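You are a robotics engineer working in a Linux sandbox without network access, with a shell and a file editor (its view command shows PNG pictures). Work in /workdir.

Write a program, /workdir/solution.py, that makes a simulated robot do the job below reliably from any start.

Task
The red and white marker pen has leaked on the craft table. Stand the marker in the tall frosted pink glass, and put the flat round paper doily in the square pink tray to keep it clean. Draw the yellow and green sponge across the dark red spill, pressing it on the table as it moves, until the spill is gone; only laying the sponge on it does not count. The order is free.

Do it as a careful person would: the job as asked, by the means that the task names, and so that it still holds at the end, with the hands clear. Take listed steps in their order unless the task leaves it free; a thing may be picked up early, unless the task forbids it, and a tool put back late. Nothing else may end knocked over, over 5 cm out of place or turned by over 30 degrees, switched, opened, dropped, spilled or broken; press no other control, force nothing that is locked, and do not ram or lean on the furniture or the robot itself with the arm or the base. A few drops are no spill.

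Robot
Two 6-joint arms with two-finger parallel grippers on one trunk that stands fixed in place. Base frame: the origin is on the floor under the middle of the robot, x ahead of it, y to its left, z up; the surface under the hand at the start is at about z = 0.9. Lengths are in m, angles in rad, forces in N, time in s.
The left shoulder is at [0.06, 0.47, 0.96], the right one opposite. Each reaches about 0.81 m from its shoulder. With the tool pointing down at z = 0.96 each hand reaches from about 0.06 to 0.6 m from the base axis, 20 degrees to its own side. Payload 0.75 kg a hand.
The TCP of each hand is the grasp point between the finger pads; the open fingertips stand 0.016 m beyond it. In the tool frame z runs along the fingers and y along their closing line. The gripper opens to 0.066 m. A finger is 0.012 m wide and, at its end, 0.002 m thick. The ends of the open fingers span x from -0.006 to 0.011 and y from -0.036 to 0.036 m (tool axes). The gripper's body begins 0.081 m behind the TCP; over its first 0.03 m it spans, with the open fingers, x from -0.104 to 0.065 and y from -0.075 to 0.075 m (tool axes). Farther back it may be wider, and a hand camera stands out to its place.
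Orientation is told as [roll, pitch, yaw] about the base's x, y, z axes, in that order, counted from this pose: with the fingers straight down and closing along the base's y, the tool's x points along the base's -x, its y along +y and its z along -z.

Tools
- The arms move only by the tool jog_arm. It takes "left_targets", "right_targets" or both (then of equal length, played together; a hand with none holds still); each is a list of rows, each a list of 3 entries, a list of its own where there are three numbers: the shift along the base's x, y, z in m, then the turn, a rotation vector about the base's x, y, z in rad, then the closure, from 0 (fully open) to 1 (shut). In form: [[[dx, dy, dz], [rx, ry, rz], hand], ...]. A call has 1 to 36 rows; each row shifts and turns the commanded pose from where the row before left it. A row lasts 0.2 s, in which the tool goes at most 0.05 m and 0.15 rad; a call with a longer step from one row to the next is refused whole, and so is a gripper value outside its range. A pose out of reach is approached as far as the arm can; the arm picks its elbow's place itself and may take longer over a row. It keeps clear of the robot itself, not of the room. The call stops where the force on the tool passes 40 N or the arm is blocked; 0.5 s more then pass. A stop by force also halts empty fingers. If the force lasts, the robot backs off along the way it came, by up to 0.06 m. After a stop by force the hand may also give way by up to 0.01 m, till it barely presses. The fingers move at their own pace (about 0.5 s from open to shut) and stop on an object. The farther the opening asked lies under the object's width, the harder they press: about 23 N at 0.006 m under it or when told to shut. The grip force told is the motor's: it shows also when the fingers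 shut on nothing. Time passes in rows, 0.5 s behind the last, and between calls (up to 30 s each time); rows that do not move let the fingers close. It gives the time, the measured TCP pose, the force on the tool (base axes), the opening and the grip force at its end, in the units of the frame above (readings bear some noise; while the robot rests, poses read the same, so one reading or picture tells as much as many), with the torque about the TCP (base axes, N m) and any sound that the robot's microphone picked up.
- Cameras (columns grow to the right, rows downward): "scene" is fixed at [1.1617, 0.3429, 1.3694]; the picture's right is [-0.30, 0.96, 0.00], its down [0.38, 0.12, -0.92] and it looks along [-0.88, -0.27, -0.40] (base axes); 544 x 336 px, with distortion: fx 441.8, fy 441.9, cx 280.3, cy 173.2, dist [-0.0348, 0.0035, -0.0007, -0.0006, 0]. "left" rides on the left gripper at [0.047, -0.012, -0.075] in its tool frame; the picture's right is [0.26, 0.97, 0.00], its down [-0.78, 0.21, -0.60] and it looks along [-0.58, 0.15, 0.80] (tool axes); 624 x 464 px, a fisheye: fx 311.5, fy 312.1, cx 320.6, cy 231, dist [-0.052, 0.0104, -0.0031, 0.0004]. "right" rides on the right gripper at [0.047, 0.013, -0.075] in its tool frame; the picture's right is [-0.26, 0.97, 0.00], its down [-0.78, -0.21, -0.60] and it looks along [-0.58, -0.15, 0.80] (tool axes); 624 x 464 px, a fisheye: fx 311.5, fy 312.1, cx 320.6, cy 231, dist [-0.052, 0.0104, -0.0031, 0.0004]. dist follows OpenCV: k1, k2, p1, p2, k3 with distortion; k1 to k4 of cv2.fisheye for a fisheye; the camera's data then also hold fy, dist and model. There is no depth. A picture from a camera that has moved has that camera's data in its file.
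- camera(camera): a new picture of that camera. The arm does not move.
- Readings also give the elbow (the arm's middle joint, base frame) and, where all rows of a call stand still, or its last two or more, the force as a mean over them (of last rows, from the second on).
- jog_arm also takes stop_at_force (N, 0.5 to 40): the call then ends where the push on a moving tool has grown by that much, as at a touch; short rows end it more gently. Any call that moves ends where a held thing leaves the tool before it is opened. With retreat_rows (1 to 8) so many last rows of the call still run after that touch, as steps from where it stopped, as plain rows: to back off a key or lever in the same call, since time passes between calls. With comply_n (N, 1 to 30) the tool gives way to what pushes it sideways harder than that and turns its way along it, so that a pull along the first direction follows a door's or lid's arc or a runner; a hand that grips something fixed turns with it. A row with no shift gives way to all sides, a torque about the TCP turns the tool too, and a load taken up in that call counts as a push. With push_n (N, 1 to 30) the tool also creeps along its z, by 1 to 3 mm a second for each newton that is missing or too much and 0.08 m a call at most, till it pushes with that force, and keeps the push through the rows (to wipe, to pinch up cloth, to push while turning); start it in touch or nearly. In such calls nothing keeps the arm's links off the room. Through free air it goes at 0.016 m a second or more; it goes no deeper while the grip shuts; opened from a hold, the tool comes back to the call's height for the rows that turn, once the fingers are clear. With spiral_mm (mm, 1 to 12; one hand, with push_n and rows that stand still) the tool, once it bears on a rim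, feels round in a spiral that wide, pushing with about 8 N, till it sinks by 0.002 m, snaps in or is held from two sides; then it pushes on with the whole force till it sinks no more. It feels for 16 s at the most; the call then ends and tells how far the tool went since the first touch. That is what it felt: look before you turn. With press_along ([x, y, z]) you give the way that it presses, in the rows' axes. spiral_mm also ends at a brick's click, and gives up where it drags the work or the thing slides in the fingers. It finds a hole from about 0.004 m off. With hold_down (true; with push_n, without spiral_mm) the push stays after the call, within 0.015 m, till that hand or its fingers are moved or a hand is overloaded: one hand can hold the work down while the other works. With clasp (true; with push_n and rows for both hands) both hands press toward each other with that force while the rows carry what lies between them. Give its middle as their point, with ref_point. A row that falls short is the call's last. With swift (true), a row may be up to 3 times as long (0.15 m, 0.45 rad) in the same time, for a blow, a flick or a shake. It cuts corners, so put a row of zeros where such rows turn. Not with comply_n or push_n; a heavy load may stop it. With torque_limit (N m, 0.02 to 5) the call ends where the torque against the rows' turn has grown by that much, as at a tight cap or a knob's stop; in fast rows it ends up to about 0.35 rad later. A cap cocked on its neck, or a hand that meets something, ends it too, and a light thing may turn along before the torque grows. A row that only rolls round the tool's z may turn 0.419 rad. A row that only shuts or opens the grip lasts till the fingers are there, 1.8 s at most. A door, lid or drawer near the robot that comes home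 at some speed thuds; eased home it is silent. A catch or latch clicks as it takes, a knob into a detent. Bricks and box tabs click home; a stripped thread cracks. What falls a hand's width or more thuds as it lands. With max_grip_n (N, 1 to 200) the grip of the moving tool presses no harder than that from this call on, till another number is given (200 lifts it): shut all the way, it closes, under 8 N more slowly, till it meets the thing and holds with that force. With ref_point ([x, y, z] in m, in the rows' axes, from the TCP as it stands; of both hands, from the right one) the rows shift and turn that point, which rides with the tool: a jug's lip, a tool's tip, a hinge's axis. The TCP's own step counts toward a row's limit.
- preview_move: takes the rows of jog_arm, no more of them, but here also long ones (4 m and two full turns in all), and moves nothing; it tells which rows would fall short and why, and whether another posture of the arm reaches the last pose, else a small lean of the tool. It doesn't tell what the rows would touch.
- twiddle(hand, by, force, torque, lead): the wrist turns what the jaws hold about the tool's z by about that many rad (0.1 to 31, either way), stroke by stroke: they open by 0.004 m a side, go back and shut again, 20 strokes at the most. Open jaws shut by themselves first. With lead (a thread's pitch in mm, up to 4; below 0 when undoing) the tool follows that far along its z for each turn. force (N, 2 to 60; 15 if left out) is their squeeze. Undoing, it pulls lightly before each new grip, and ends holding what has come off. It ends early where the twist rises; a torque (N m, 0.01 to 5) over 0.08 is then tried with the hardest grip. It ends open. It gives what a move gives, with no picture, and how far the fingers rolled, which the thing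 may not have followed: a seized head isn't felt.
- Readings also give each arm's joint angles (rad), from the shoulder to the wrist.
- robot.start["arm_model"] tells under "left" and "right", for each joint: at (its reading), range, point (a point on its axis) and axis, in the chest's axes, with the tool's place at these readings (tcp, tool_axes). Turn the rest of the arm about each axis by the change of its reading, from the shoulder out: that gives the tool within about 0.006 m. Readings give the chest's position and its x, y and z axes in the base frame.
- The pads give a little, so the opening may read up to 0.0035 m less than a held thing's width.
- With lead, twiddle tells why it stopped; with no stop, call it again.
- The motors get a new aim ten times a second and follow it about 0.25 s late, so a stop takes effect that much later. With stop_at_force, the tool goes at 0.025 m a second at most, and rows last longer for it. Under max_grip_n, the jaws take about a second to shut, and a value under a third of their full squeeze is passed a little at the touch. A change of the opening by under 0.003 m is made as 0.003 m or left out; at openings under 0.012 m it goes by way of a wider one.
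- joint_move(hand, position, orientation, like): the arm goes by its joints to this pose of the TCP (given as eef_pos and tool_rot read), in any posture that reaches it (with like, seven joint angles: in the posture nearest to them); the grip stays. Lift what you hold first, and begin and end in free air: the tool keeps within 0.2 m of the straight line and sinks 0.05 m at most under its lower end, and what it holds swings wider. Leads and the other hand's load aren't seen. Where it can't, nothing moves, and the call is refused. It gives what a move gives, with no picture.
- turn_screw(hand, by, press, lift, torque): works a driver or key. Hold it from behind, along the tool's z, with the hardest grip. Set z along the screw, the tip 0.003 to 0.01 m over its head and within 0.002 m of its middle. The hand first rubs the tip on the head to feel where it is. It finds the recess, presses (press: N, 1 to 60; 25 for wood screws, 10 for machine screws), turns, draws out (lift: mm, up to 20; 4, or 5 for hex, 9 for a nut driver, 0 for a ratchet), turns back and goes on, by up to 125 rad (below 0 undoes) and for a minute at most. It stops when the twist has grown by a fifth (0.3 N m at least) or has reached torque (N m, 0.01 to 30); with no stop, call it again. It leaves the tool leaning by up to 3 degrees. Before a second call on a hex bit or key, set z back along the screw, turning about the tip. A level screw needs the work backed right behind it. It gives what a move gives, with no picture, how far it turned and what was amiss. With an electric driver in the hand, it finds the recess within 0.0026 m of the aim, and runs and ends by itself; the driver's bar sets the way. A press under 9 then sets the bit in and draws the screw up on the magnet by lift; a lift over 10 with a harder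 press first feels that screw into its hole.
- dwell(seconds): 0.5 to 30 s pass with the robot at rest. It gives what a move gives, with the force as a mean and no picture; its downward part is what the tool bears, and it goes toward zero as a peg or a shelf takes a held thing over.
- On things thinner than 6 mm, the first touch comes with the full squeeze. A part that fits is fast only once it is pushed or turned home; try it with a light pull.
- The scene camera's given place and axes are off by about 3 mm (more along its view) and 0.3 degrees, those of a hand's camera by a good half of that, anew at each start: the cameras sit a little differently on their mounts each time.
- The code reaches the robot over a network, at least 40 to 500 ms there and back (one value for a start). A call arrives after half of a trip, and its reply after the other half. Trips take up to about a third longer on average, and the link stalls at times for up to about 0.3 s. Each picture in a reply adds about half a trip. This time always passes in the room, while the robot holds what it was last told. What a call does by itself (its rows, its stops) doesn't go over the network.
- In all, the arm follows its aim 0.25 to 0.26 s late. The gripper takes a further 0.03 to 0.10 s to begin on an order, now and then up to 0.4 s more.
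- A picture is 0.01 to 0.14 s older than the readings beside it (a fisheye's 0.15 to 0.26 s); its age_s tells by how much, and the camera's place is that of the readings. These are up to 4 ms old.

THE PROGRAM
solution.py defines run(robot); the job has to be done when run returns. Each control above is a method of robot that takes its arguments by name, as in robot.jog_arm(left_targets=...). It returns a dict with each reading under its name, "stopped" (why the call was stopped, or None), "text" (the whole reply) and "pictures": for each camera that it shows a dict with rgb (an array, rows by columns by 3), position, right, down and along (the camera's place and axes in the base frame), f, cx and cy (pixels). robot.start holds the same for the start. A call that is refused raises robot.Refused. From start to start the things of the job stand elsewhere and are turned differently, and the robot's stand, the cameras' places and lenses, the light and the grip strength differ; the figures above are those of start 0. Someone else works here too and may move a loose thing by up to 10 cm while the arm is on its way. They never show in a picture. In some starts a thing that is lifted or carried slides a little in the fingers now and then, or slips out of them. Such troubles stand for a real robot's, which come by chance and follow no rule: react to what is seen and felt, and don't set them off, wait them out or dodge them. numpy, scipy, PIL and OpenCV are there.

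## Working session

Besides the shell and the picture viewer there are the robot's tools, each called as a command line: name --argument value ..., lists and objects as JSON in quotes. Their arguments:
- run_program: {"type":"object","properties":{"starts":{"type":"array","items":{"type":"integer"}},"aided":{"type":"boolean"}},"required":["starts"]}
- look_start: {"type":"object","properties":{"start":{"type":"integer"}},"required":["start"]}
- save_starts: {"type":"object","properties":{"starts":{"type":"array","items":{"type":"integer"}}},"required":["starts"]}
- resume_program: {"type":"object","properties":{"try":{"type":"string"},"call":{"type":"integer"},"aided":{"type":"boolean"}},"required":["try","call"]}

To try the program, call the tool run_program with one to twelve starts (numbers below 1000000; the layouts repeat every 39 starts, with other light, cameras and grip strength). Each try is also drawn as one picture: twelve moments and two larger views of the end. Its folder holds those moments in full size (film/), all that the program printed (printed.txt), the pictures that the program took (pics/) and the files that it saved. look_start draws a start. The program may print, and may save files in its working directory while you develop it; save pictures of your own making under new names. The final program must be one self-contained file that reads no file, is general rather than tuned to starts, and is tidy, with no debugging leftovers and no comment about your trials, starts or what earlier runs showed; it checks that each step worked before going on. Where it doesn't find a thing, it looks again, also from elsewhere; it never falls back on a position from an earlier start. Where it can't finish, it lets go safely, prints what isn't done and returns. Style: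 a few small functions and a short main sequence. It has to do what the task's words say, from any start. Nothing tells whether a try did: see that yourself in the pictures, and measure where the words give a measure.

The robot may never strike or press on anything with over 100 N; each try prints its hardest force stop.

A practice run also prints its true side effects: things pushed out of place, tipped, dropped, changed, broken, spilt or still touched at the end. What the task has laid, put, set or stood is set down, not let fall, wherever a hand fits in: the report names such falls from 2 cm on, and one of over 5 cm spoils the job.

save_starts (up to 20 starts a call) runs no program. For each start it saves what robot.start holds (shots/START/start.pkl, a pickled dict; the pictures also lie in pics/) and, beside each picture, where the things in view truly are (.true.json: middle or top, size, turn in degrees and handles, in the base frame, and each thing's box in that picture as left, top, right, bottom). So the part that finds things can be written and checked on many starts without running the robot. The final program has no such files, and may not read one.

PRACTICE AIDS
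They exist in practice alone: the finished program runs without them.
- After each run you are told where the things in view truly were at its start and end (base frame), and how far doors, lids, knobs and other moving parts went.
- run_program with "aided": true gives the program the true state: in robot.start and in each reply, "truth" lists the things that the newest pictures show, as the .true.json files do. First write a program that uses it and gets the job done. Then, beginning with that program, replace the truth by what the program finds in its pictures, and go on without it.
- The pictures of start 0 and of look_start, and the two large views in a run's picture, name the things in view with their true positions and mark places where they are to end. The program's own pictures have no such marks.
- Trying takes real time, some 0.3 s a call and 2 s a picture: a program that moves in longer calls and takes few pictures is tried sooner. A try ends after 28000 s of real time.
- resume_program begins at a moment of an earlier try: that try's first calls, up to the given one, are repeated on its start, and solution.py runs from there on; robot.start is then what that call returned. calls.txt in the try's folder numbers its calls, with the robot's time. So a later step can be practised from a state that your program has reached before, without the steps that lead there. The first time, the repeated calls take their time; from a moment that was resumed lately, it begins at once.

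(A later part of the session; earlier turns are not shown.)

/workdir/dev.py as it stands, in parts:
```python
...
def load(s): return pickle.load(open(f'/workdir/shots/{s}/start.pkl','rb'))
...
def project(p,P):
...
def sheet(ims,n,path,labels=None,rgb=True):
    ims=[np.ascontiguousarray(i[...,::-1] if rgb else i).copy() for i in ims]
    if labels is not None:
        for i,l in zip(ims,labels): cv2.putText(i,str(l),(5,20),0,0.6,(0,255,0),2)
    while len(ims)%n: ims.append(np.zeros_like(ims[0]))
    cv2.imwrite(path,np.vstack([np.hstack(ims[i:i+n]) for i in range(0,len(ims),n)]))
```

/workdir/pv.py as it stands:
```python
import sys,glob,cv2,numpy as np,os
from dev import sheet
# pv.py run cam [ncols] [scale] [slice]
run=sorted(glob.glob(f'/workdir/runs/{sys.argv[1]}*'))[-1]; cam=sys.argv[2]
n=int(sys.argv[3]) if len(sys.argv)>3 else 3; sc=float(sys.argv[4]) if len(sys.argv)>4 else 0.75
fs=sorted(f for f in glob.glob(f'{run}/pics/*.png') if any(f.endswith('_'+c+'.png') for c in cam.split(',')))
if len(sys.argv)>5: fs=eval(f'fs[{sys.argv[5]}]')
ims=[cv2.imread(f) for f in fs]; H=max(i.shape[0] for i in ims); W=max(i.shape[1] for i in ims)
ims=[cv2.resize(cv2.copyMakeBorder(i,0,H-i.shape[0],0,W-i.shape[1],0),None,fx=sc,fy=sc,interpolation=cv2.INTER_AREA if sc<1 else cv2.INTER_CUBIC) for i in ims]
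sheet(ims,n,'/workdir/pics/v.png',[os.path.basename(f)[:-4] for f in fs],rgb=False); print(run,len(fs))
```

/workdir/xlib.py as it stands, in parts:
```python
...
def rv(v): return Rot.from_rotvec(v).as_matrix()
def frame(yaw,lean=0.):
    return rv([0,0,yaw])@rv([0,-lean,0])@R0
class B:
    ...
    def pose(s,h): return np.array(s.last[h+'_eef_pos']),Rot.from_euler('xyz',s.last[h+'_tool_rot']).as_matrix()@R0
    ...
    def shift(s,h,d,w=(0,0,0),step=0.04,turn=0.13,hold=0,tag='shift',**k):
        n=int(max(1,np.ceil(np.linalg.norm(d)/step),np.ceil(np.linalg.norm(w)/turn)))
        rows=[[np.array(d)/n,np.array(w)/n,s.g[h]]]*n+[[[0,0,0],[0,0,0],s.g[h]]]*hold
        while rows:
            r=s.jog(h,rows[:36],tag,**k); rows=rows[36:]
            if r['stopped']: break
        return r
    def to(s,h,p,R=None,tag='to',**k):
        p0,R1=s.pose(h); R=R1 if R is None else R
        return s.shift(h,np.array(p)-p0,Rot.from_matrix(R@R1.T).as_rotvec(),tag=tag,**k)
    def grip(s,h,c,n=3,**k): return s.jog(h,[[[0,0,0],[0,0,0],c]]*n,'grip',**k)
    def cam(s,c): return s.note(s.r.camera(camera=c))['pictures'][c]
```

View /workdir/pics/v.png

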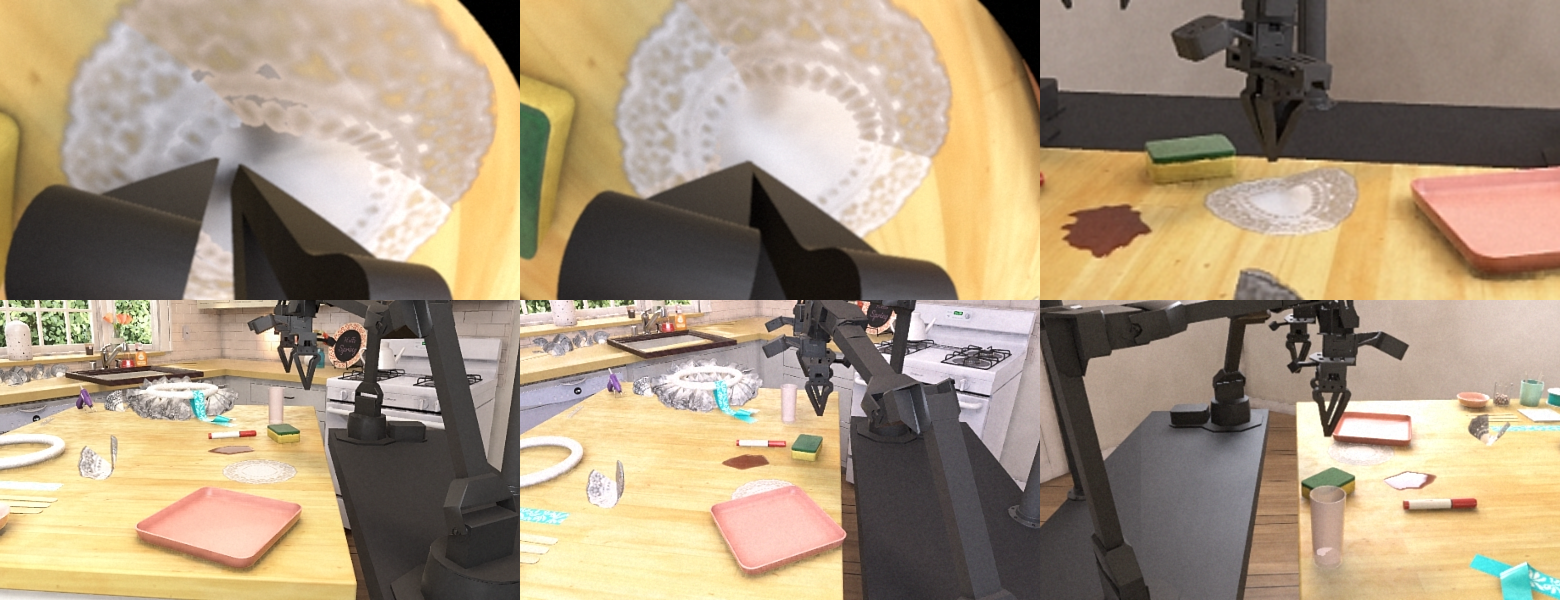

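```bash
cd /workdir; cat >> dev.py <<'E'
import glob
from scipy.spatial.transform import Rotation as Rot
from scipy.optimize import least_squares
np.set_printoptions(precision=4,suppress=True,linewidth=200)
def runpic(run,name):
    r=sorted(glob.glob(f'/workdir/runs/{run}*'))[-1]
    p=json.load(open(f'{r}/pics/{name}.json')); p={k:(np.array(v) if isinstance(v,list) else v) for k,v in p.items()}
    p['rgb']=cv2.imread(f'{r}/pics/{name}.png')[...,::-1].copy(); return p
def rays(p,uv):
    K=np.array([[p['f'],0,p['cx']],[0,p['fy'],p['cy']],[0,0,1]]); uv=np.asarray(uv,float).reshape(-1,1,2)
    n=(cv2.fisheye.undistortPoints(uv,K,np.array(p['dist'])) if p['model']=='fisheye' else cv2.undistortPoints(uv,K,np.array(p['dist']))).reshape(-1,2)
    d=np.c_[n,np.ones(len(n))]@np.array([p['right'],p['down'],p['along']]); return d/np.linalg.norm(d,axis=1)[:,None]
def hit(p,uv,z=0.9):
    d=rays(p,uv); return p['position']+d*((z-p['position'][2])/d[:,2])[:,None]
E
cat > tilt.py <<'E'
from dev import *
def pair(A,B,dbg=None):
    c=(A['position']+B['position'])/2; h=c[2]-0.9; res=h/300; half=1.3*h
    fw=(A['along']+B['along'])/2; c=c+fw*[1,1,0]*h*0.5
    g=np.arange(-half,half,res); X,Y=np.meshgrid(c[0]+g,c[1]+g,indexing='ij'); P=np.stack([X,Y,X*0+0.9],-1)
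    ims=[];ms=[]
    for p in (A,B):
        uv=project(p,P).astype(np.float32); im=cv2.remap(p['rgb'],uv[...,0],uv[...,1],cv2.INTER_LINEAR).astype(np.float32)
        m=cv2.erode((im[...,0]>120).astype(np.uint8),np.ones((21,21))); y=np.log(im[...,2]+im[...,1]+20)
        y=cv2.GaussianBlur(y,(0,0),1.2)-cv2.GaussianBlur(y,(0,0),5); y=y/np.sqrt(cv2.GaussianBlur(y*y,(0,0),10)+0.004**2)
        ims.append(np.clip(128+40*y,0,255).astype(np.uint8)); ms.append(m)
    a=cv2.goodFeaturesToTrack(ims[0],500,0.01,10,mask=ms[0]&ms[1],blockSize=15)
    b,st,_=cv2.calcOpticalFlowPyrLK(ims[0],ims[1],a,None,winSize=(25,25),maxLevel=2)
    H,inl=cv2.findHomography(a,b,cv2.RANSAC,1.0); inl=inl.ravel()>0
    if dbg:
        v=cv2.cvtColor(np.hstack(ims),cv2.COLOR_GRAY2BGR)
        for p,q,k in zip(a[:,0],b[:,0],inl): cv2.line(v,tuple(p.astype(int)),tuple(q.astype(int)),(0,255,0) if k else (0,0,255),2)
        cv2.imwrite(dbg,v)
    W=lambda u:np.c_[c[0]+g[0]+u[:,1]*res,c[1]+g[0]+u[:,0]*res,np.full(len(u),0.9)]
    da=W(a[inl,0])-A['position']; db=W(b[inl,0])-B['position']
    def f(x):
        Ra=Rot.from_rotvec(x[:3]); Rb=Rot.from_rotvec(x[:3]+x[3:6]); pa=A['position']+[0,0,x[6]]; pb=B['position']+[0,0,x[6]]+x[7:10]
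        u=Ra.apply(da); v=Rb.apply(db); e=(pa+u*((0.9-pa[2])/u[:,2:]))-(pb+v*((0.9-pb[2])/v[:,2:]))
        return np.r_[e[:,:2].ravel()/res/0.7,x[:3]/0.1,x[3:6]/0.02,x[6]/0.01,x[7:10]/0.002]
    r=least_squares(f,np.zeros(10),loss='soft_l1'); sd=np.sqrt(np.diag(np.linalg.inv(r.jac.T@r.jac)))
    return r.x,sd,inl.sum(),len(a)
if __name__=='__main__':
    import sys
    fs=sorted(glob.glob(f'runs/{sys.argv[1]}*/pics/*_{sys.argv[2]}.png')); ns=[f.split('/')[-1][:-4] for f in fs]; print(ns)
    for i,j in eval(sys.argv[3]):
        A,B=runpic(sys.argv[1],ns[i]),runpic(sys.argv[1],ns[j])
        x,sd,n,m=pair(A,B,'pics/v.png' if (i,j)==eval(sys.argv[3])[0] else None)
        side=np.cross([0,0,1],A['along']); 
        print(i,j,n,m,'errA',np.degrees(x[:3]).round(2),'errB',np.degrees(x[:3]+x[3:6]).round(2),'sd',np.degrees(sd[:3]).round(2),'dz,dt',(x[6:]*1000).round(1))
E
python3 tilt.py 005 left "[(1,2),(1,3),(2,3),(3,4),(1,4),(2,4),(3,5),(3,6),(3,7),(0,1),(0,2),(9,10),(9,11),(14,15),(14,16)]"
python3 -c "
from dev import *
p=load(39)['pictures']['scene']; print(hit(p,[[233,415-300+36],[205,600-300+36]],0.833), hit(p,[[257,403-300+36],[258,590-300+36]]))
p=load(9)['pictures']['scene']; print(hit(p,[[329+24,443-300+36],[385+24,598-300+36]],0.833))
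p=load(0)['pictures']['scene']; print(hit(p,[[505,238],[490,170]],0.833))
"
```

```text
['000_left', '002_left', '004_left', '007_left', '009_left', '012_left', '015_left', '017_left', '019_left', '022_left', '026_left', '029_left', '031_left', '033_left', '036_left', '040_left', '042_left', '045_left', '048_left', '050_left', '054_left', '058_left']
1 2 155 500 errA [-3.06  1.84 -0.08] errB [-2.95  2.2   0.06] sd [0.21 0.15 2.06] dz,dt [-2.1  1.9  1.6  0.3]
1 3 171 500 errA [-3.3   2.08 -0.49] errB [-3.12  2.35 -0.31] sd [0.27 0.26 3.4 ] dz,dt [-9.6  2.1  1.9  1.5]
2 3 210 500 errA [-3.27  2.05  0.29] errB [-3.54  1.91  0.36] sd [0.27 0.27 4.5 ] dz,dt [-22.9  -4.5  -3.1   0.4]
3 4 187 500 errA [-1.8   2.81 -0.42] errB [-2.16  2.5   0.32] sd [0.97 1.26 4.99] dz,dt [-10.1  -1.3   0.5   4.6]
1 4 109 500 errA [-3.68  2.05 -1.84] errB [-3.32  2.36 -0.96] sd [0.39 0.3  2.6 ] dz,dt [-1.8 -0.3 -0.6  2.6]
2 4 182 500 errA [-2.95  2.32 -0.02] errB [-3.14  2.06  0.73] sd [0.31 0.28 3.42] dz,dt [-3.5 -1.7 -1.8  2.2]
3 5 173 500 errA [-2.28  2.22 -0.59] errB [-2.54  2.32  0.08] sd [1.17 1.18 5.07] dz,dt [-5.6 -0.2  0.6  2.7]
3 6 126 500 errA [-2.89  2.81 -0.34] errB [-3.01  2.42  0.62] sd [0.9  1.15 5.11] dz,dt [-1.2 -2.2 -0.2  2. ]
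3 7 23 500 errA [-1.89  2.72 -0.24] errB [-2.33  3.01  1.52] sd [0.95 0.95 5.48] dz,dt [ 4.8 -0.4 -0.2  1. ]
0 1 80 499 errA [-2.38  2.6  -0.19] errB [-2.63  1.53  0.21] sd [0.22 0.11 0.72] dz,dt [ 4.2 -2.1 -0.6 -1.1]
0 2 143 407 errA [-2.26  2.91 -0.59] errB [-2.78  2.4  -0.17] sd [0.24 0.16 1.03] dz,dt [-0.9 -3.8 -0.2  0. ]
9 10 165 500 errA [-3.64  2.3   0.21] errB [-3.41  2.54  0.44] sd [0.71 0.56 4.91] dz,dt [-32.6   4.4   2.9   7. ]
9 11 155 500 errA [-3.27  2.32 -0.45] errB [-3.01  2.41  0.11] sd [0.56 0.48 3.78] dz,dt [-7.7  0.6  0.2  4.3]
14 15 156 500 errA [-2.58  2.38 -0.06] errB [-2.59  2.39  0.27] sd [1.81 1.8  5.2 ] dz,dt [-9.  -0.2  0.1  2.7]
14 16 136 500 errA [-3.37  1.71  0.12] errB [-3.09  1.94  0.41] sd [1.37 1.35 5.02] dz,dt [-6.6 -0.7  0.7  3.5]
[[ 0.1938  0.5288  0.833 ]
 [ 0.1926 -0.3659  0.833 ]] [[ 0.2778  0.4478  0.9   ]
 [ 0.2761 -0.4242  0.9   ]]
[[ 0.1924 -0.3994  0.833 ]
 [ 0.1749  0.4526  0.833 ]]
[[ 0.1829  0.5815  0.833 ]
 [-0.2419  0.5972  0.833 ]]
```

View /workdir/pics/v.png

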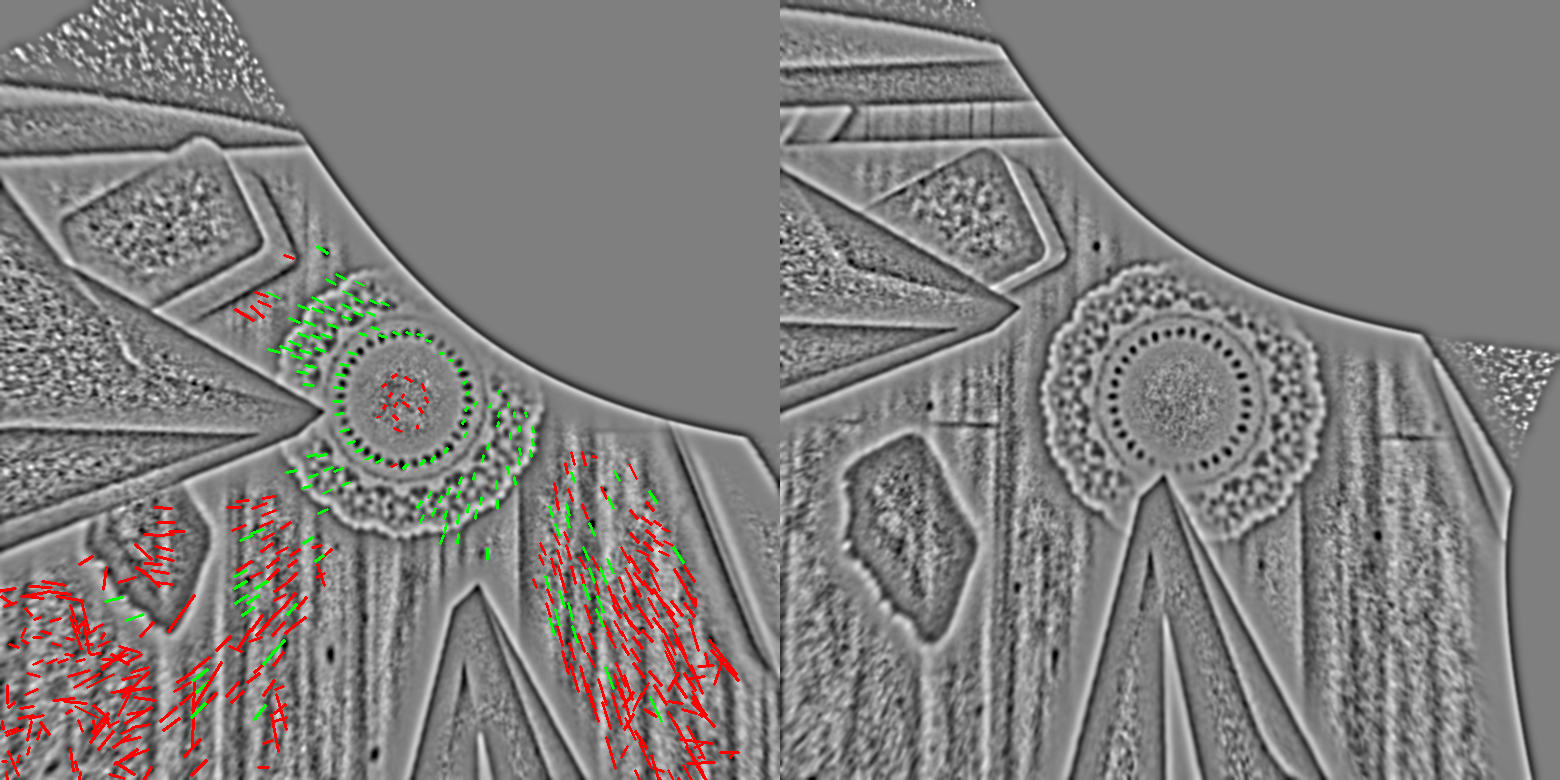

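```bash
cd /workdir; cat > x1.py <<'E'
def info(b):
    b.cam('left'); b.cam('scene'); t=b.th['flat paper doily']; print('   doily',t['centre'],t['top_z'],t['lies_open'],t['own_corners'])
    return np.array(t['centre'])
def side(head,pitch,sgn): return frame(head,np.pi/2-pitch)@rv([0,0,sgn*np.pi/2])
def run(robot):
    b=B(robot); h='left'
    d=np.array(b.th['flat paper doily']['centre']); edge=d[0]-0.15
    yaw=np.arctan2(d[1]-0.47,d[0]-0.06)
    R=frame(yaw,0.1); b.g[h]=1
    b.to(h,d+[0,0,0.10],R); b.to(h,d+[0,0,0.04],R); b.to(h,d+[0,0,0.03],R)
    b.shift(h,[0,0,-0.022],step=0.005,hold=1)
    goal=np.array([edge+0.022,0.11,0.9]); b.shift(h,(goal-d)*0.5,step=0.012); info(b); b.shift(h,(goal-d)*0.5,step=0.012)
    b.shift(h,[0,0,0.12],step=0.02,hold=2); d=info(b)
    b.g[h]=0.2
    S=side(-0.35,0.35,-1); print(S)
    tips=np.array([edge-0.012,d[1]+0.012,0.905]); tcp=tips-0.016*S[:,2]
    b.to(h,tcp-0.07*S[:,2]+[0,0,0.12],S,hold=2); print(b.last['left_joint angles']); info(b)
    b.to(h,tcp-[0.06,-0.02,-0.005],S,hold=2); b.to(h,tcp-[0.06,-0.02,0],S,hold=2); print(b.last['left_joint angles']); info(b)
    b.to(h,tcp,S,step=0.012,hold=2); info(b)
    b.grip(h,1,4); info(b)
    b.shift(h,[0,0,0.1],step=0.02,hold=2); info(b)
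    t=np.array(b.th['doily tray']['centre'])
    S=side(-0.35,0.85,-1); fw=np.array([np.cos(-0.35),np.sin(-0.35),0])
    b.to(h,t-0.02*fw+[0,0,0.13],S,hold=2); info(b)
    b.to(h,t-0.03*fw+[0,0,0.07],S,hold=2,step=0.02); info(b)
    b.to(h,t-0.05*fw+[0,0,0.03],S,hold=2,step=0.01); info(b)
    b.grip(h,0.7); info(b)
    b.shift(h,-0.03*fw+[0,0,0.02],step=0.01); b.shift(h,[0,0,0.08],hold=2); info(b)
E
cat xlib.py x1.py > solution.py
```

```text
(no output)
```

run_program --starts '[1]' --aided true

```text
start 1: the program ran to its end; ended at 38 s after 43 calls; force stops 0; side effects: none; picture: runs/006_start1/film.png
truly, at the start (base frame, m): marker pen middle [0.465, -0.261, 0.909], turned 141.0 degrees; pink tumbler top [0.329, -0.421, 0.909], turned 96.0 degrees; flat paper doily middle [0.43, 0.05, 0.9], its own corners [[0.479, 0.119, 0.9], [0.36, 0.099, 0.9], [0.381, -0.02, 0.9], [0.5, 0.001, 0.9]], 100% lying open; doily tray middle [0.451, 0.305, 0.911], turned -70.0 degrees; sponge middle [0.343, -0.069, 0.916]; frosted glass middle [0.329, -0.421, 0.958], turned 96.0 degrees
truly, at the end (base frame, m): marker pen middle [0.465, -0.261, 0.909], turned 141.0 degrees; pink tumbler top [0.329, -0.421, 0.909], turned 96.0 degrees; flat paper doily middle [0.3, 0.11, 0.9], its own corners [[0.349, 0.18, 0.9], [0.231, 0.158, 0.898], [0.252, 0.04, 0.9], [0.37, 0.061, 0.9]], 100% lying open; doily tray middle [0.451, 0.305, 0.911], turned -70.0 degrees; sponge middle [0.343, -0.069, 0.916]; frosted glass middle [0.329, -0.421, 0.958], turned 96.0 degrees
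176 -0.3221]
 [-0.     -0.9394 -0.3429]]
to         t=16.5 [0.2083, 0.1431, 1.0683] [-1.087, -0.204, 0.97] F [1.6, 1.5, 3.3] w 0.053 0.2 
[1.604, -0.321, 0.0, 2.248, -1.222, 1.012, 3.051]
   doily [0.3, 0.11, 0.9] 0.9 1.0 [[0.349, 0.18, 0.9], [0.231, 0.158, 0.898], [0.252, 0.04, 0.9], [0.37, 0.061, 0.9]]
to         t=17.7 [0.2083, 0.1432, 1.068] [-1.089, -0.204, 0.974] F [1.7, -2.4, 6.0] w 0.053 0.0 
to         t=18.6 [0.2086, 0.1436, 1.0674] [-1.089, -0.204, 0.974] F [-1.3, -1.9, 6.6] w 0.053 0.1 
[1.606, -0.321, 0.0, 2.251, -1.227, 1.014, 3.06]
   doily [0.3, 0.11, 0.9] 0.9 1.0 [[0.349, 0.18, 0.9], [0.231, 0.158, 0.898], [0.252, 0.04, 0.9], [0.37, 0.061, 0.9]]
to         t=19.8 [0.2095, 0.1438, 1.0664] [-1.087, -0.206, 0.976] F [-1.6, 2.0, 3.7] w 0.053 0.0 
   doily [0.3, 0.11, 0.9] 0.9 1.0 [[0.349, 0.18, 0.9], [0.231, 0.158, 0.898], [0.252, 0.04, 0.9], [0.37, 0.061, 0.9]]
grip       t=22.1 [0.2094, 0.1441, 1.0648] [-1.082, -0.208, 0.977] F [2.9, 5.1, 2.9] w 0.0 23.0 
   doily [0.3, 0.11, 0.9] 0.9 1.0 [[0.349, 0.18, 0.9], [0.231, 0.158, 0.898], [0.252, 0.04, 0.9], [0.37, 0.061, 0.9]]
shift      t=24.6 [0.209, 0.1388, 1.1543] [-1.07, -0.237, 0.972] F [0.6, -0.7, -7.9] w 0.0 22.6 
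   doily [0.3, 0.11, 0.9] 0.9 1.0 [[0.349, 0.18, 0.9], [0.231, 0.158, 0.898], [0.252, 0.04, 0.9], [0.37, 0.061, 0.9]]
to         t=27.6 [0.4291, 0.3155, 1.0477] [-0.726, 0.026, 1.237] F [-10.4, 4.8, -5.7] w 0.0 23.1 
   doily [0.3, 0.11, 0.9] 0.9 1.0 [[0.349, 0.18, 0.9], [0.231, 0.158, 0.898], [0.252, 0.04, 0.9], [0.37, 0.061, 0.9]]
to         t=29.9 [0.4255, 0.3162, 0.9868] [-0.733, 0.002, 1.224] F [1.9, 0.5, 7.4] w 0.0 22.6 
   doily [0.3, 0.11, 0.9] 0.9 1.0 [[0.349, 0.18, 0.9], [0.231, 0.158, 0.898], [0.252, 0.04, 0.9], [0.37, 0.061, 0.9]]
to         t=32.5 [0.4044, 0.3221, 0.9417] [-0.719, 0.004, 1.22] F [1.8, -2.0, 7.6] w 0.0 23.0 
   doily [0.3, 0.11, 0.9] 0.9 1.0 [[0.349, 0.18, 0.9], [0.231, 0.158, 0.898], [0.252, 0.04, 0.9], [0.37, 0.061, 0.9]]
grip       t=34.3 [0.4042, 0.3218, 0.9407] [-0.723, 0.002, 1.216] F [1.5, -0.9, 6.7] w 0.0201 0.1 
   doily [0.3, 0.11, 0.9] 0.9 1.0 [[0.349, 0.18, 0.9], [0.231, 0.158, 0.898], [0.252, 0.04, 0.9], [0.37, 0.061, 0.9]]
shift      t=36.2 [0.3781, 0.3311, 0.9532] [-0.705, -0.003, 1.218] F [12.1, -5.9, -3.3] w 0.0201 0.1 
shift      t=37.6 [0.375, 0.3323, 1.0272] [-0.689, -0.005, 1.215] F [0.5, -1.7, -9.9] w 0.0201 0.1 
   doily [0.3, 0.11, 0.9] 0.9 1.0 [[0.349, 0.18, 0.9], [0.231, 0.158, 0.898], [0.252, 0.04, 0.9], [0.37, 0.061, 0.9]]
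```

```bash
cd /workdir; cat > kin.py <<'E'
from dev import *
R0=np.diag([-1.,1,-1])
def rv(v): return Rot.from_rotvec(v).as_matrix()
def frame(yaw,lean=0.): return rv([0,0,yaw])@rv([0,-lean,0])@R0
def side(head,pitch,sgn): return frame(head,np.pi/2-pitch)@rv([0,0,sgn*np.pi/2])
M=load(0)['arm_model']
def fk(h,q):
    m=M[h]; R=np.eye(3); t=np.zeros(3); pts=[];axs=[]
    for i in range(7):
        a=R@np.array(m['axis'][i]); p=R@np.array(m['point'][i])+t; pts.append(p+[0,0,0.96]); axs.append(a)
        Q=rv(a*(q[i]-m['at'][i])); R=Q@R; t=Q@(t-p)+p
    return R@m['tcp']+t+[0,0,0.96],R@np.array(m['tool_axes']).T,np.array(pts),np.array(axs)
def ik(h,p,R,q,it=30):
    q=np.array(q,float); lo,hi=np.array(M[h]['range']).T
    for _ in range(it):
        P,Q,pts,axs=fk(h,q); e=np.r_[p-P,0.3*Rot.from_matrix(R@Q.T).as_rotvec()]
        if np.linalg.norm(e)<2e-4: break
        J=np.c_[np.cross(axs,P-pts),0.3*axs].T; q=np.clip(q+np.clip(J.T@np.linalg.solve(J@J.T+1e-5*np.eye(6),e),-0.3,0.3),lo,hi)
    return q,np.linalg.norm(e)
def follow(h,q,p,R,n=15):
    P,Q,_,_=fk(h,q); w=Rot.from_matrix(R@Q.T).as_rotvec(); worst=0
    for s in np.linspace(0,1,n+1)[1:]:
        q,e=ik(h,P+(p-P)*s,rv(w*s)@Q,q); worst=max(worst,e)
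    return q,worst
if __name__=='__main__':
    print(fk('left',[1.606, -0.321, 0.0, 2.251, -1.227, 1.014, 3.06])[0])
    for h in M:
        P,Q,pts,axs=fk(h,np.zeros(7)); print(h,P,'\n',Q,'\n',pts,'\n',axs)
    q0=np.array([0.85,0.7,0,0.9,0,1.4,0]); q0,e=ik('left',np.array([0.3,0.11,1.03]),frame(-0.85),q0); print(q0,e)
    for head in (0,-0.35,-0.7):
      for sg in (1,-1):
        for y in (0.0,0.3):
            q,e=follow('left',q0,np.array([0.2,y,1.0]),side(head,0.35,sg)); q2,e2=follow('left',q,np.array([0.2,y,0.91]),side(head,0.35,sg))
            q3,e3=follow('left',q,np.array([0.33,y+0.12,0.93]),side(head,0.85,sg))
            print(head,sg,y,q2,round(max(e,e2),4),q3,round(e3,4))
E
python3 kin.py; python3 pv.py 006 left,scene 4 0.6 4:12
```

```text
[0.2082 0.1432 1.0673]
left [0.1195 0.47   1.7597] 
 [[ 1.      0.0007 -0.0006]
 [-0.0007  1.      0.    ]
 [ 0.0006  0.      1.    ]] 
 [[0.06   0.47   0.9119]
 [0.06   0.47   0.96  ]
 [0.06   0.47   0.96  ]
 [0.1195 0.47   1.26  ]
 [0.1196 0.47   1.46  ]
 [0.1195 0.47   1.56  ]
 [0.1195 0.47   1.6647]] 
 [[ 0.      0.     -1.    ]
 [-0.      1.      0.    ]
 [ 0.      0.      0.    ]
 [-0.      1.     -0.    ]
 [-0.     -0.     -1.    ]
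 [ 0.      1.     -0.    ]
 [-0.0002 -0.     -1.    ]]
right [ 0.1195 -0.47    1.7597] 
 [[ 1.     -0.0009 -0.0007]
 [ 0.0009  1.     -0.0001]
 [ 0.0007  0.0001  1.    ]] 
 [[ 0.06   -0.47    0.912 ]
 [ 0.06   -0.47    0.96  ]
 [ 0.06   -0.47    0.96  ]
 [ 0.1196 -0.47    1.26  ]
 [ 0.1196 -0.47    1.4599]
 [ 0.1195 -0.47    1.5599]
 [ 0.1196 -0.47    1.6647]] 
 [[ 0.      0.      1.    ]
 [ 0.      1.      0.    ]
 [ 0.      0.      0.    ]
 [ 0.      1.      0.    ]
 [ 0.0001 -0.      1.    ]
 [-0.0001  1.     -0.    ]
 [ 0.0001 -0.0001  1.    ]]
[ 0.9828  0.2533  0.      1.3368 -0.      1.5521  0.132 ] 1.7689574097615546e-05
0 1 0.0 [ 1.6717  0.6681  0.      1.5466 -1.2301  1.4407  0.6384] 0.0 [ 1.1948  0.2168  0.      1.9168 -0.8814  0.9206  0.1491] 0.0
0 1 0.3 [ 1.8434  0.0282  0.      2.7429 -1.1913  1.3408  1.2035] 0.0002 [ 0.3478 -0.5332  0.      2.7005 -0.6905  0.362  -0.6479] 0.0
0 -1 0.0 [ 1.6717  0.6674  0.      1.5476 -1.231   1.4393  3.0543] 0.2178 [ 1.1945  0.2161  0.      1.9177 -0.8817  0.9187  3.0543] 0.0754
0 -1 0.3 [ 1.8436  0.0274  0.      2.7433 -1.1928  1.3403  3.0543] 0.3872 [ 0.3461 -0.5336  0.      2.7007 -0.6851  0.3599  2.4872] 0.0155
-0.35 1 0.0 [ 1.6599  0.5076  0.      1.8607 -1.4977  1.1436  0.7344] 0.0 [ 1.1238  0.1098  0.      2.0699 -0.9271  0.6154 -0.1106] 0.0
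-0.35 1 0.3 [ 1.9008 -0.1214  0.      2.9614 -1.4811  1.2314  1.2493] 0.0002 [ 0.0338 -0.5368  0.      2.7028  0.648   0.3455 -2.4314] 0.0002
-0.35 -1 0.0 [ 1.6597  0.507   0.      1.8614 -1.499   1.1423  3.0543] 0.2467 [ 1.1232  0.1092  0.      2.0705 -0.9268  0.6133  3.0302] 0.0346
-0.35 -1 0.3 [ 1.9005 -0.1237  0.      2.9621 -1.4824  1.2307  3.0543] 0.4006 [ 0.0321 -0.5364  0.      2.7025  0.6532  0.3475  0.7039] 0.0002
-0.7 1 0.0 [ 1.581   0.38    0.      2.1068 -1.9213  0.8817  0.9152] 0.0001 [ 1.003   0.0429  0.      2.1593 -0.7001  0.3118 -0.665 ] 0.0
-0.7 1 0.3 [ 1.6428 -0.3703  0.      3.1067 -2.0568  1.0354  1.2436] 0.0294 [-0.2028 -0.4233  0.      2.6289  0.9603  0.6837 -3.0543] 0.0363
-0.7 -1 0.0 [ 1.5805  0.3795  0.      2.1072 -1.9231  0.8804  3.0543] 0.301 [ 1.0022  0.0427  0.      2.1595 -0.6956  0.3101  2.4715] 0.0112
-0.7 -1 0.3 [ 1.6822 -0.3518  0.      3.1067 -2.0026  1.0571  3.0543] 0.3865 [-0.2037 -0.4225  0.      2.6283  0.9604  0.6857 -0.0281] 0.0002
/workdir/runs/006_start1 8
```

View /workdir/pics/v.png

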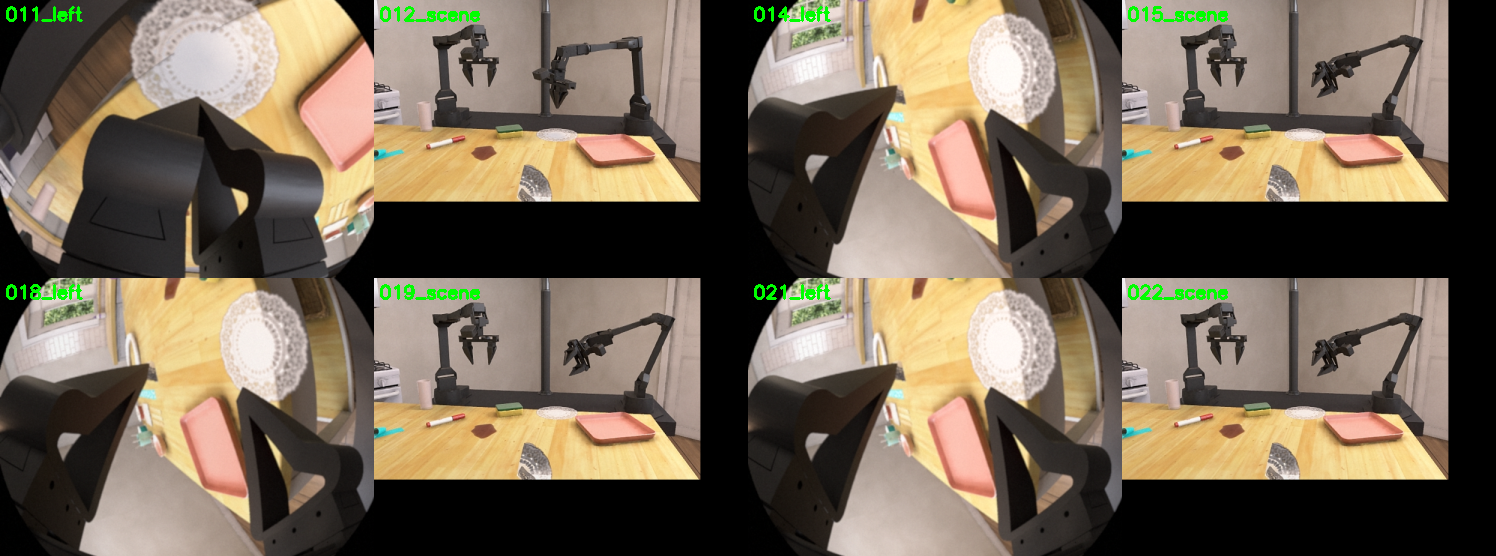

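```bash
cd /workdir; sed -i 's/side(-0.35,0.35,-1)/side(-0.2,0.35,1)/; s/side(-0.35,0.85,-1)/side(-0.2,0.85,1)/; s/np.cos(-0.35),np.sin(-0.35)/np.cos(-0.2),np.sin(-0.2)/; s/d\[1\]+0.012/d[1]+0.007/; s/0.06,-0.02/0.06,-0.012/g' x1.py; cat xlib.py x1.py > solution.py
```

```text
(no output)
```

run_program --starts '[1]' --aided true

```text
start 1: the program ran to its end; ended at 40 s after 43 calls; force stops 0; side effects: none; picture: runs/007_start1/film.png
truly, at the start (base frame, m): marker pen middle [0.465, -0.261, 0.909], turned 141.0 degrees; pink tumbler top [0.329, -0.421, 0.909], turned 96.0 degrees; flat paper doily middle [0.43, 0.05, 0.9], its own corners [[0.479, 0.119, 0.9], [0.36, 0.099, 0.9], [0.381, -0.02, 0.9], [0.5, 0.001, 0.9]], 100% lying open; doily tray middle [0.451, 0.305, 0.911], turned -70.0 degrees; sponge middle [0.343, -0.069, 0.916]; frosted glass middle [0.329, -0.421, 0.958], turned 96.0 degrees
truly, at the end (base frame, m): marker pen middle [0.465, -0.261, 0.909], turned 141.0 degrees; pink tumbler top [0.329, -0.421, 0.909], turned 96.0 degrees; flat paper doily middle [0.446, 0.304, 0.908], its own corners [[0.488, 0.377, 0.905], [0.375, 0.345, 0.919], [0.404, 0.231, 0.908], [0.52, 0.262, 0.905]], 100% lying open; doily tray middle [0.451, 0.305, 0.911], turned -70.0 degrees; sponge middle [0.343, -0.069, 0.916]; frosted glass middle [0.329, -0.421, 0.958], turned 96.0 degrees
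0.5] w 0.053 0.1 
[1.751, -0.101, 0.0, 2.108, -1.257, 1.365, 0.382]
   doily [0.3, 0.11, 0.9] 0.9 1.0 [[0.348, 0.18, 0.9], [0.23, 0.157, 0.898], [0.253, 0.039, 0.9], [0.371, 0.063, 0.9]]
to         t=18.3 [0.193, 0.1348, 0.9226] [1.23, -0.025, -1.768] F [-2.6, -3.6, 5.3] w 0.053 0.1 
to         t=19.6 [0.1944, 0.1353, 0.9096] [1.219, 0.009, -1.771] F [-1.2, 7.0, 4.9] w 0.053 0.0 
[1.735, 0.283, 0.0, 2.292, -1.401, 1.258, 0.96]
   doily [0.3, 0.11, 0.9] 0.9 1.0 [[0.348, 0.18, 0.9], [0.23, 0.157, 0.898], [0.253, 0.039, 0.9], [0.371, 0.063, 0.9]]
to         t=22.2 [0.2534, 0.1213, 0.9094] [1.218, 0.005, -1.768] F [-1.0, 11.7, 4.9] w 0.053 0.0 
   doily [0.3, 0.11, 0.9] 0.9 1.0 [[0.348, 0.18, 0.9], [0.23, 0.157, 0.898], [0.253, 0.039, 0.9], [0.371, 0.063, 0.9]]
grip       t=24.5 [0.2541, 0.119, 0.9121] [1.23, 0.01, -1.777] F [0.2, 9.2, 6.7] w 0.0014 33.4 
   doily [0.305, 0.111, 0.909] 0.925 1.0 [[0.347, 0.184, 0.9], [0.235, 0.151, 0.913], [0.263, 0.037, 0.912], [0.378, 0.07, 0.923]]
shift      t=26.9 [0.2536, 0.1185, 0.9976] [1.208, 0.033, -1.773] F [1.3, 0.6, -9.5] w 0.0014 33.4 
   doily [0.301, 0.107, 0.971] 1.003 0.98 [[0.339, 0.181, 0.958], [0.233, 0.148, 0.998], [0.263, 0.033, 0.988], [0.368, 0.067, 0.941]]
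to         t=29.8 [0.4284, 0.3068, 1.0498] [0.726, -0.031, -1.754] F [-10.7, 4.6, -6.1] w 0.0014 33.4 
   doily [0.461, 0.285, 1.015] 1.075 0.7 [[0.49, 0.356, 0.982], [0.412, 0.329, 1.066], [0.434, 0.213, 1.05], [0.509, 0.241, 0.96]]
to         t=32.1 [0.4237, 0.3128, 0.9873] [0.726, -0.002, -1.766] F [1.1, -0.6, 7.7] w 0.0014 33.4 
   doily [0.461, 0.293, 0.957] 1.011 0.81 [[0.487, 0.366, 0.922], [0.407, 0.335, 1.003], [0.431, 0.22, 0.988], [0.521, 0.251, 0.914]]
to         t=34.7 [0.4031, 0.3145, 0.9407] [0.725, -0.002, -1.768] F [0.8, -2.7, 7.7] w 0.0014 32.6 
   doily [0.446, 0.298, 0.924] 0.964 0.97 [[0.479, 0.372, 0.904], [0.386, 0.338, 0.957], [0.411, 0.224, 0.945], [0.52, 0.26, 0.909]]
grip       t=36.6 [0.4023, 0.3143, 0.9396] [0.721, 0.004, -1.777] F [-2.3, -2.1, 4.3] w 0.0194 0.0 
   doily [0.447, 0.302, 0.915] 0.949 1.0 [[0.485, 0.378, 0.912], [0.381, 0.338, 0.947], [0.405, 0.228, 0.911], [0.52, 0.263, 0.904]]
shift      t=38.5 [0.3749, 0.3192, 0.9532] [0.707, 0.005, -1.777] F [11.7, -6.4, -1.3] w 0.0194 0.0 
shift      t=39.9 [0.3721, 0.3213, 1.0277] [0.691, 0.013, -1.778] F [1.4, 0.1, -10.7] w 0.0194 0.0 
   doily [0.446, 0.304, 0.908] 0.925 1.0 [[0.488, 0.377, 0.905], [0.375, 0.345, 0.919], [0.404, 0.231, 0.908], [0.52, 0.262, 0.905]]
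```

```bash
cd /workdir; python3 pv.py 007 left 4 0.7 4:; cp pics/v.png pics/w.png;  python3 -c "
from dev import *
fs=sorted(glob.glob('runs/007*/pics/*scene.png'))[4:]
sheet([cv2.resize(cv2.imread(f)[130:310,220:490],None,fx=1.6,fy=1.6,interpolation=cv2.INTER_CUBIC) for f in fs],4,'pics/v.png',rgb=False)
a=cv2.imread('pics/w.png');b=cv2.imread('pics/v.png');cv2.imwrite('pics/v.png',np.vstack([a,cv2.resize(b,(a.shape[1],b.shape[0]))]))"
```

```text
/workdir/runs/007_start1 9
```

View /workdir/pics/v.png

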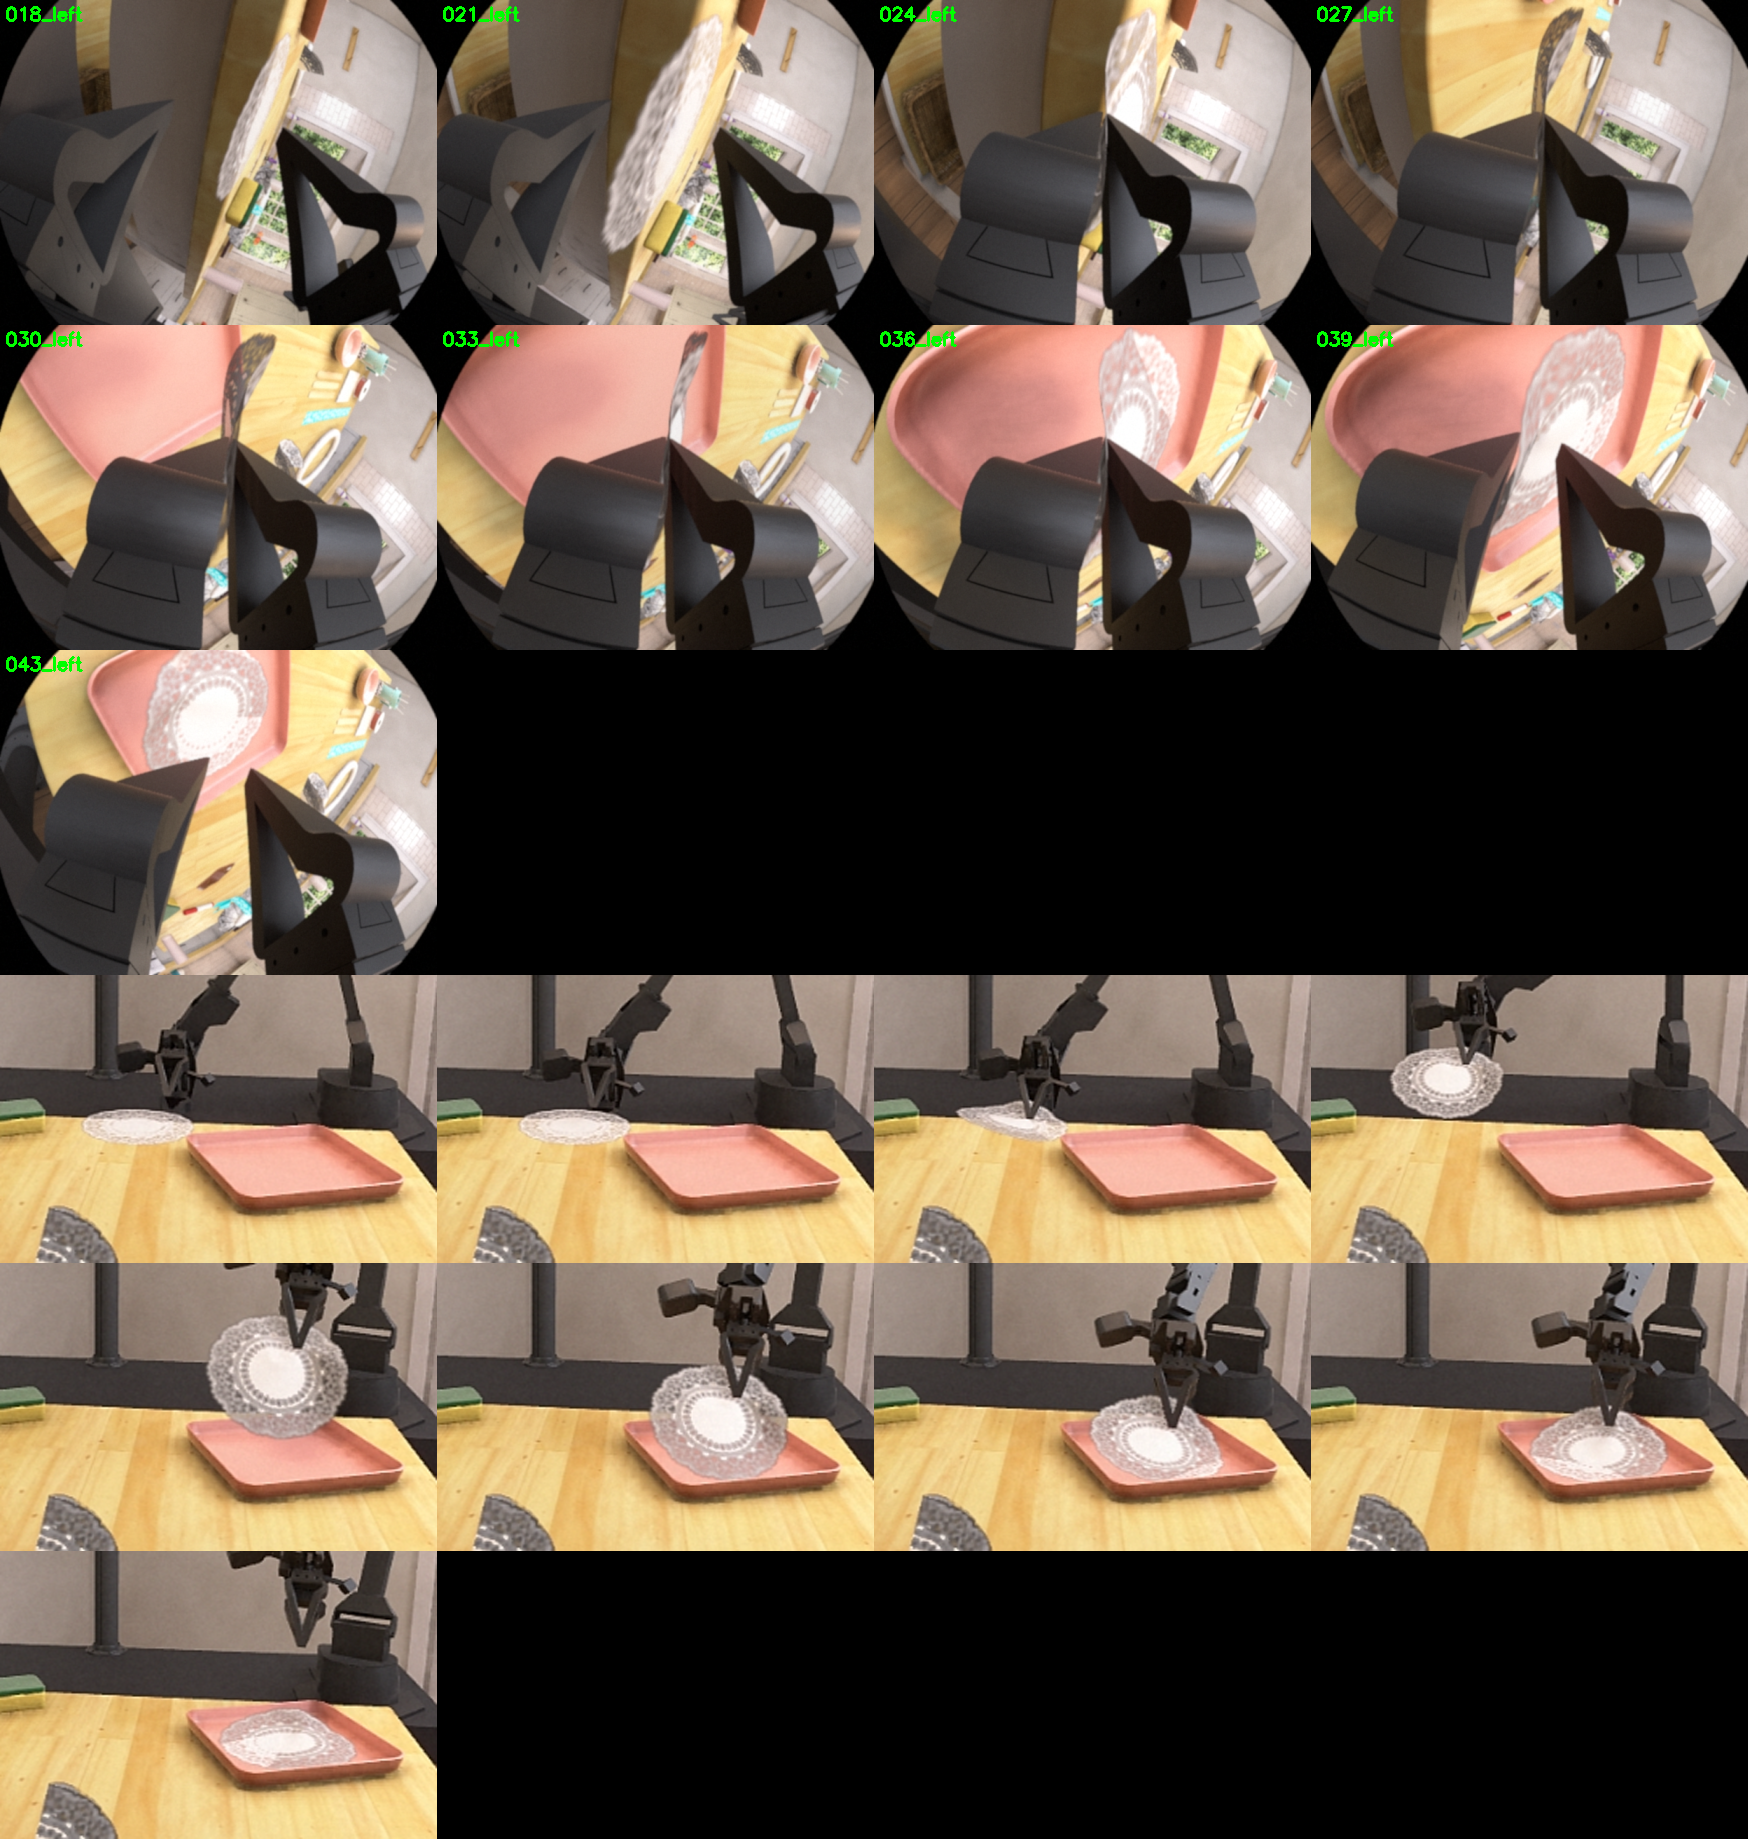

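```bash
cd /workdir; cat > x1.py <<'E'
def info(b,c=('scene',)):
    for k in c: b.cam(k)
    t=b.th['flat paper doily']; y=b.th['doily tray']; print('   doily',t['centre'],t['top_z'],t['lies_open'],'tray',y['centre'],y['yaw'])
    return np.array(t['centre'])
def run(robot):
    b=B(robot); h='left'
    if b.pose('right')[0][1]>-0.3: b.to('right',[0.3,-0.4,1.15])
    d=info(b); t=b.th['doily tray']; a=np.radians(t['yaw'])
    ns=[np.array([np.cos(a+k*np.pi/2),np.sin(a+k*np.pi/2),0]) for k in range(4)]
    n=max(ns,key=lambda n:n@(d-t['centre'])); print('clear',n@(d-t['centre'])-0.1,n)
    p=d+n*0.042
    yaw=np.arctan2(p[1]-0.47,p[0]-0.06)
    R=frame(yaw,0.35 if np.hypot(p[0]-0.06,p[1]-0.47)>0.55 else 0.1); b.g[h]=1; p=p-0.016*R[:,2]
    b.to(h,p+[0,0,0.10],R); b.to(h,p+[0,0,0.025],R); b.to(h,p+[0,0,0.015],R,hold=2); b.cam('left')
    b.to(h,p+[0,0,-0.008],R,step=0.005,hold=1)
    for i in range(3):
        b.shift(h,n*0.022,step=0.008); info(b)
    b.shift(h,[0,0,0.1],step=0.02,hold=2); info(b,('left','scene'))
E
cat xlib.py x1.py > solution.py
```

```text
(no output)
```

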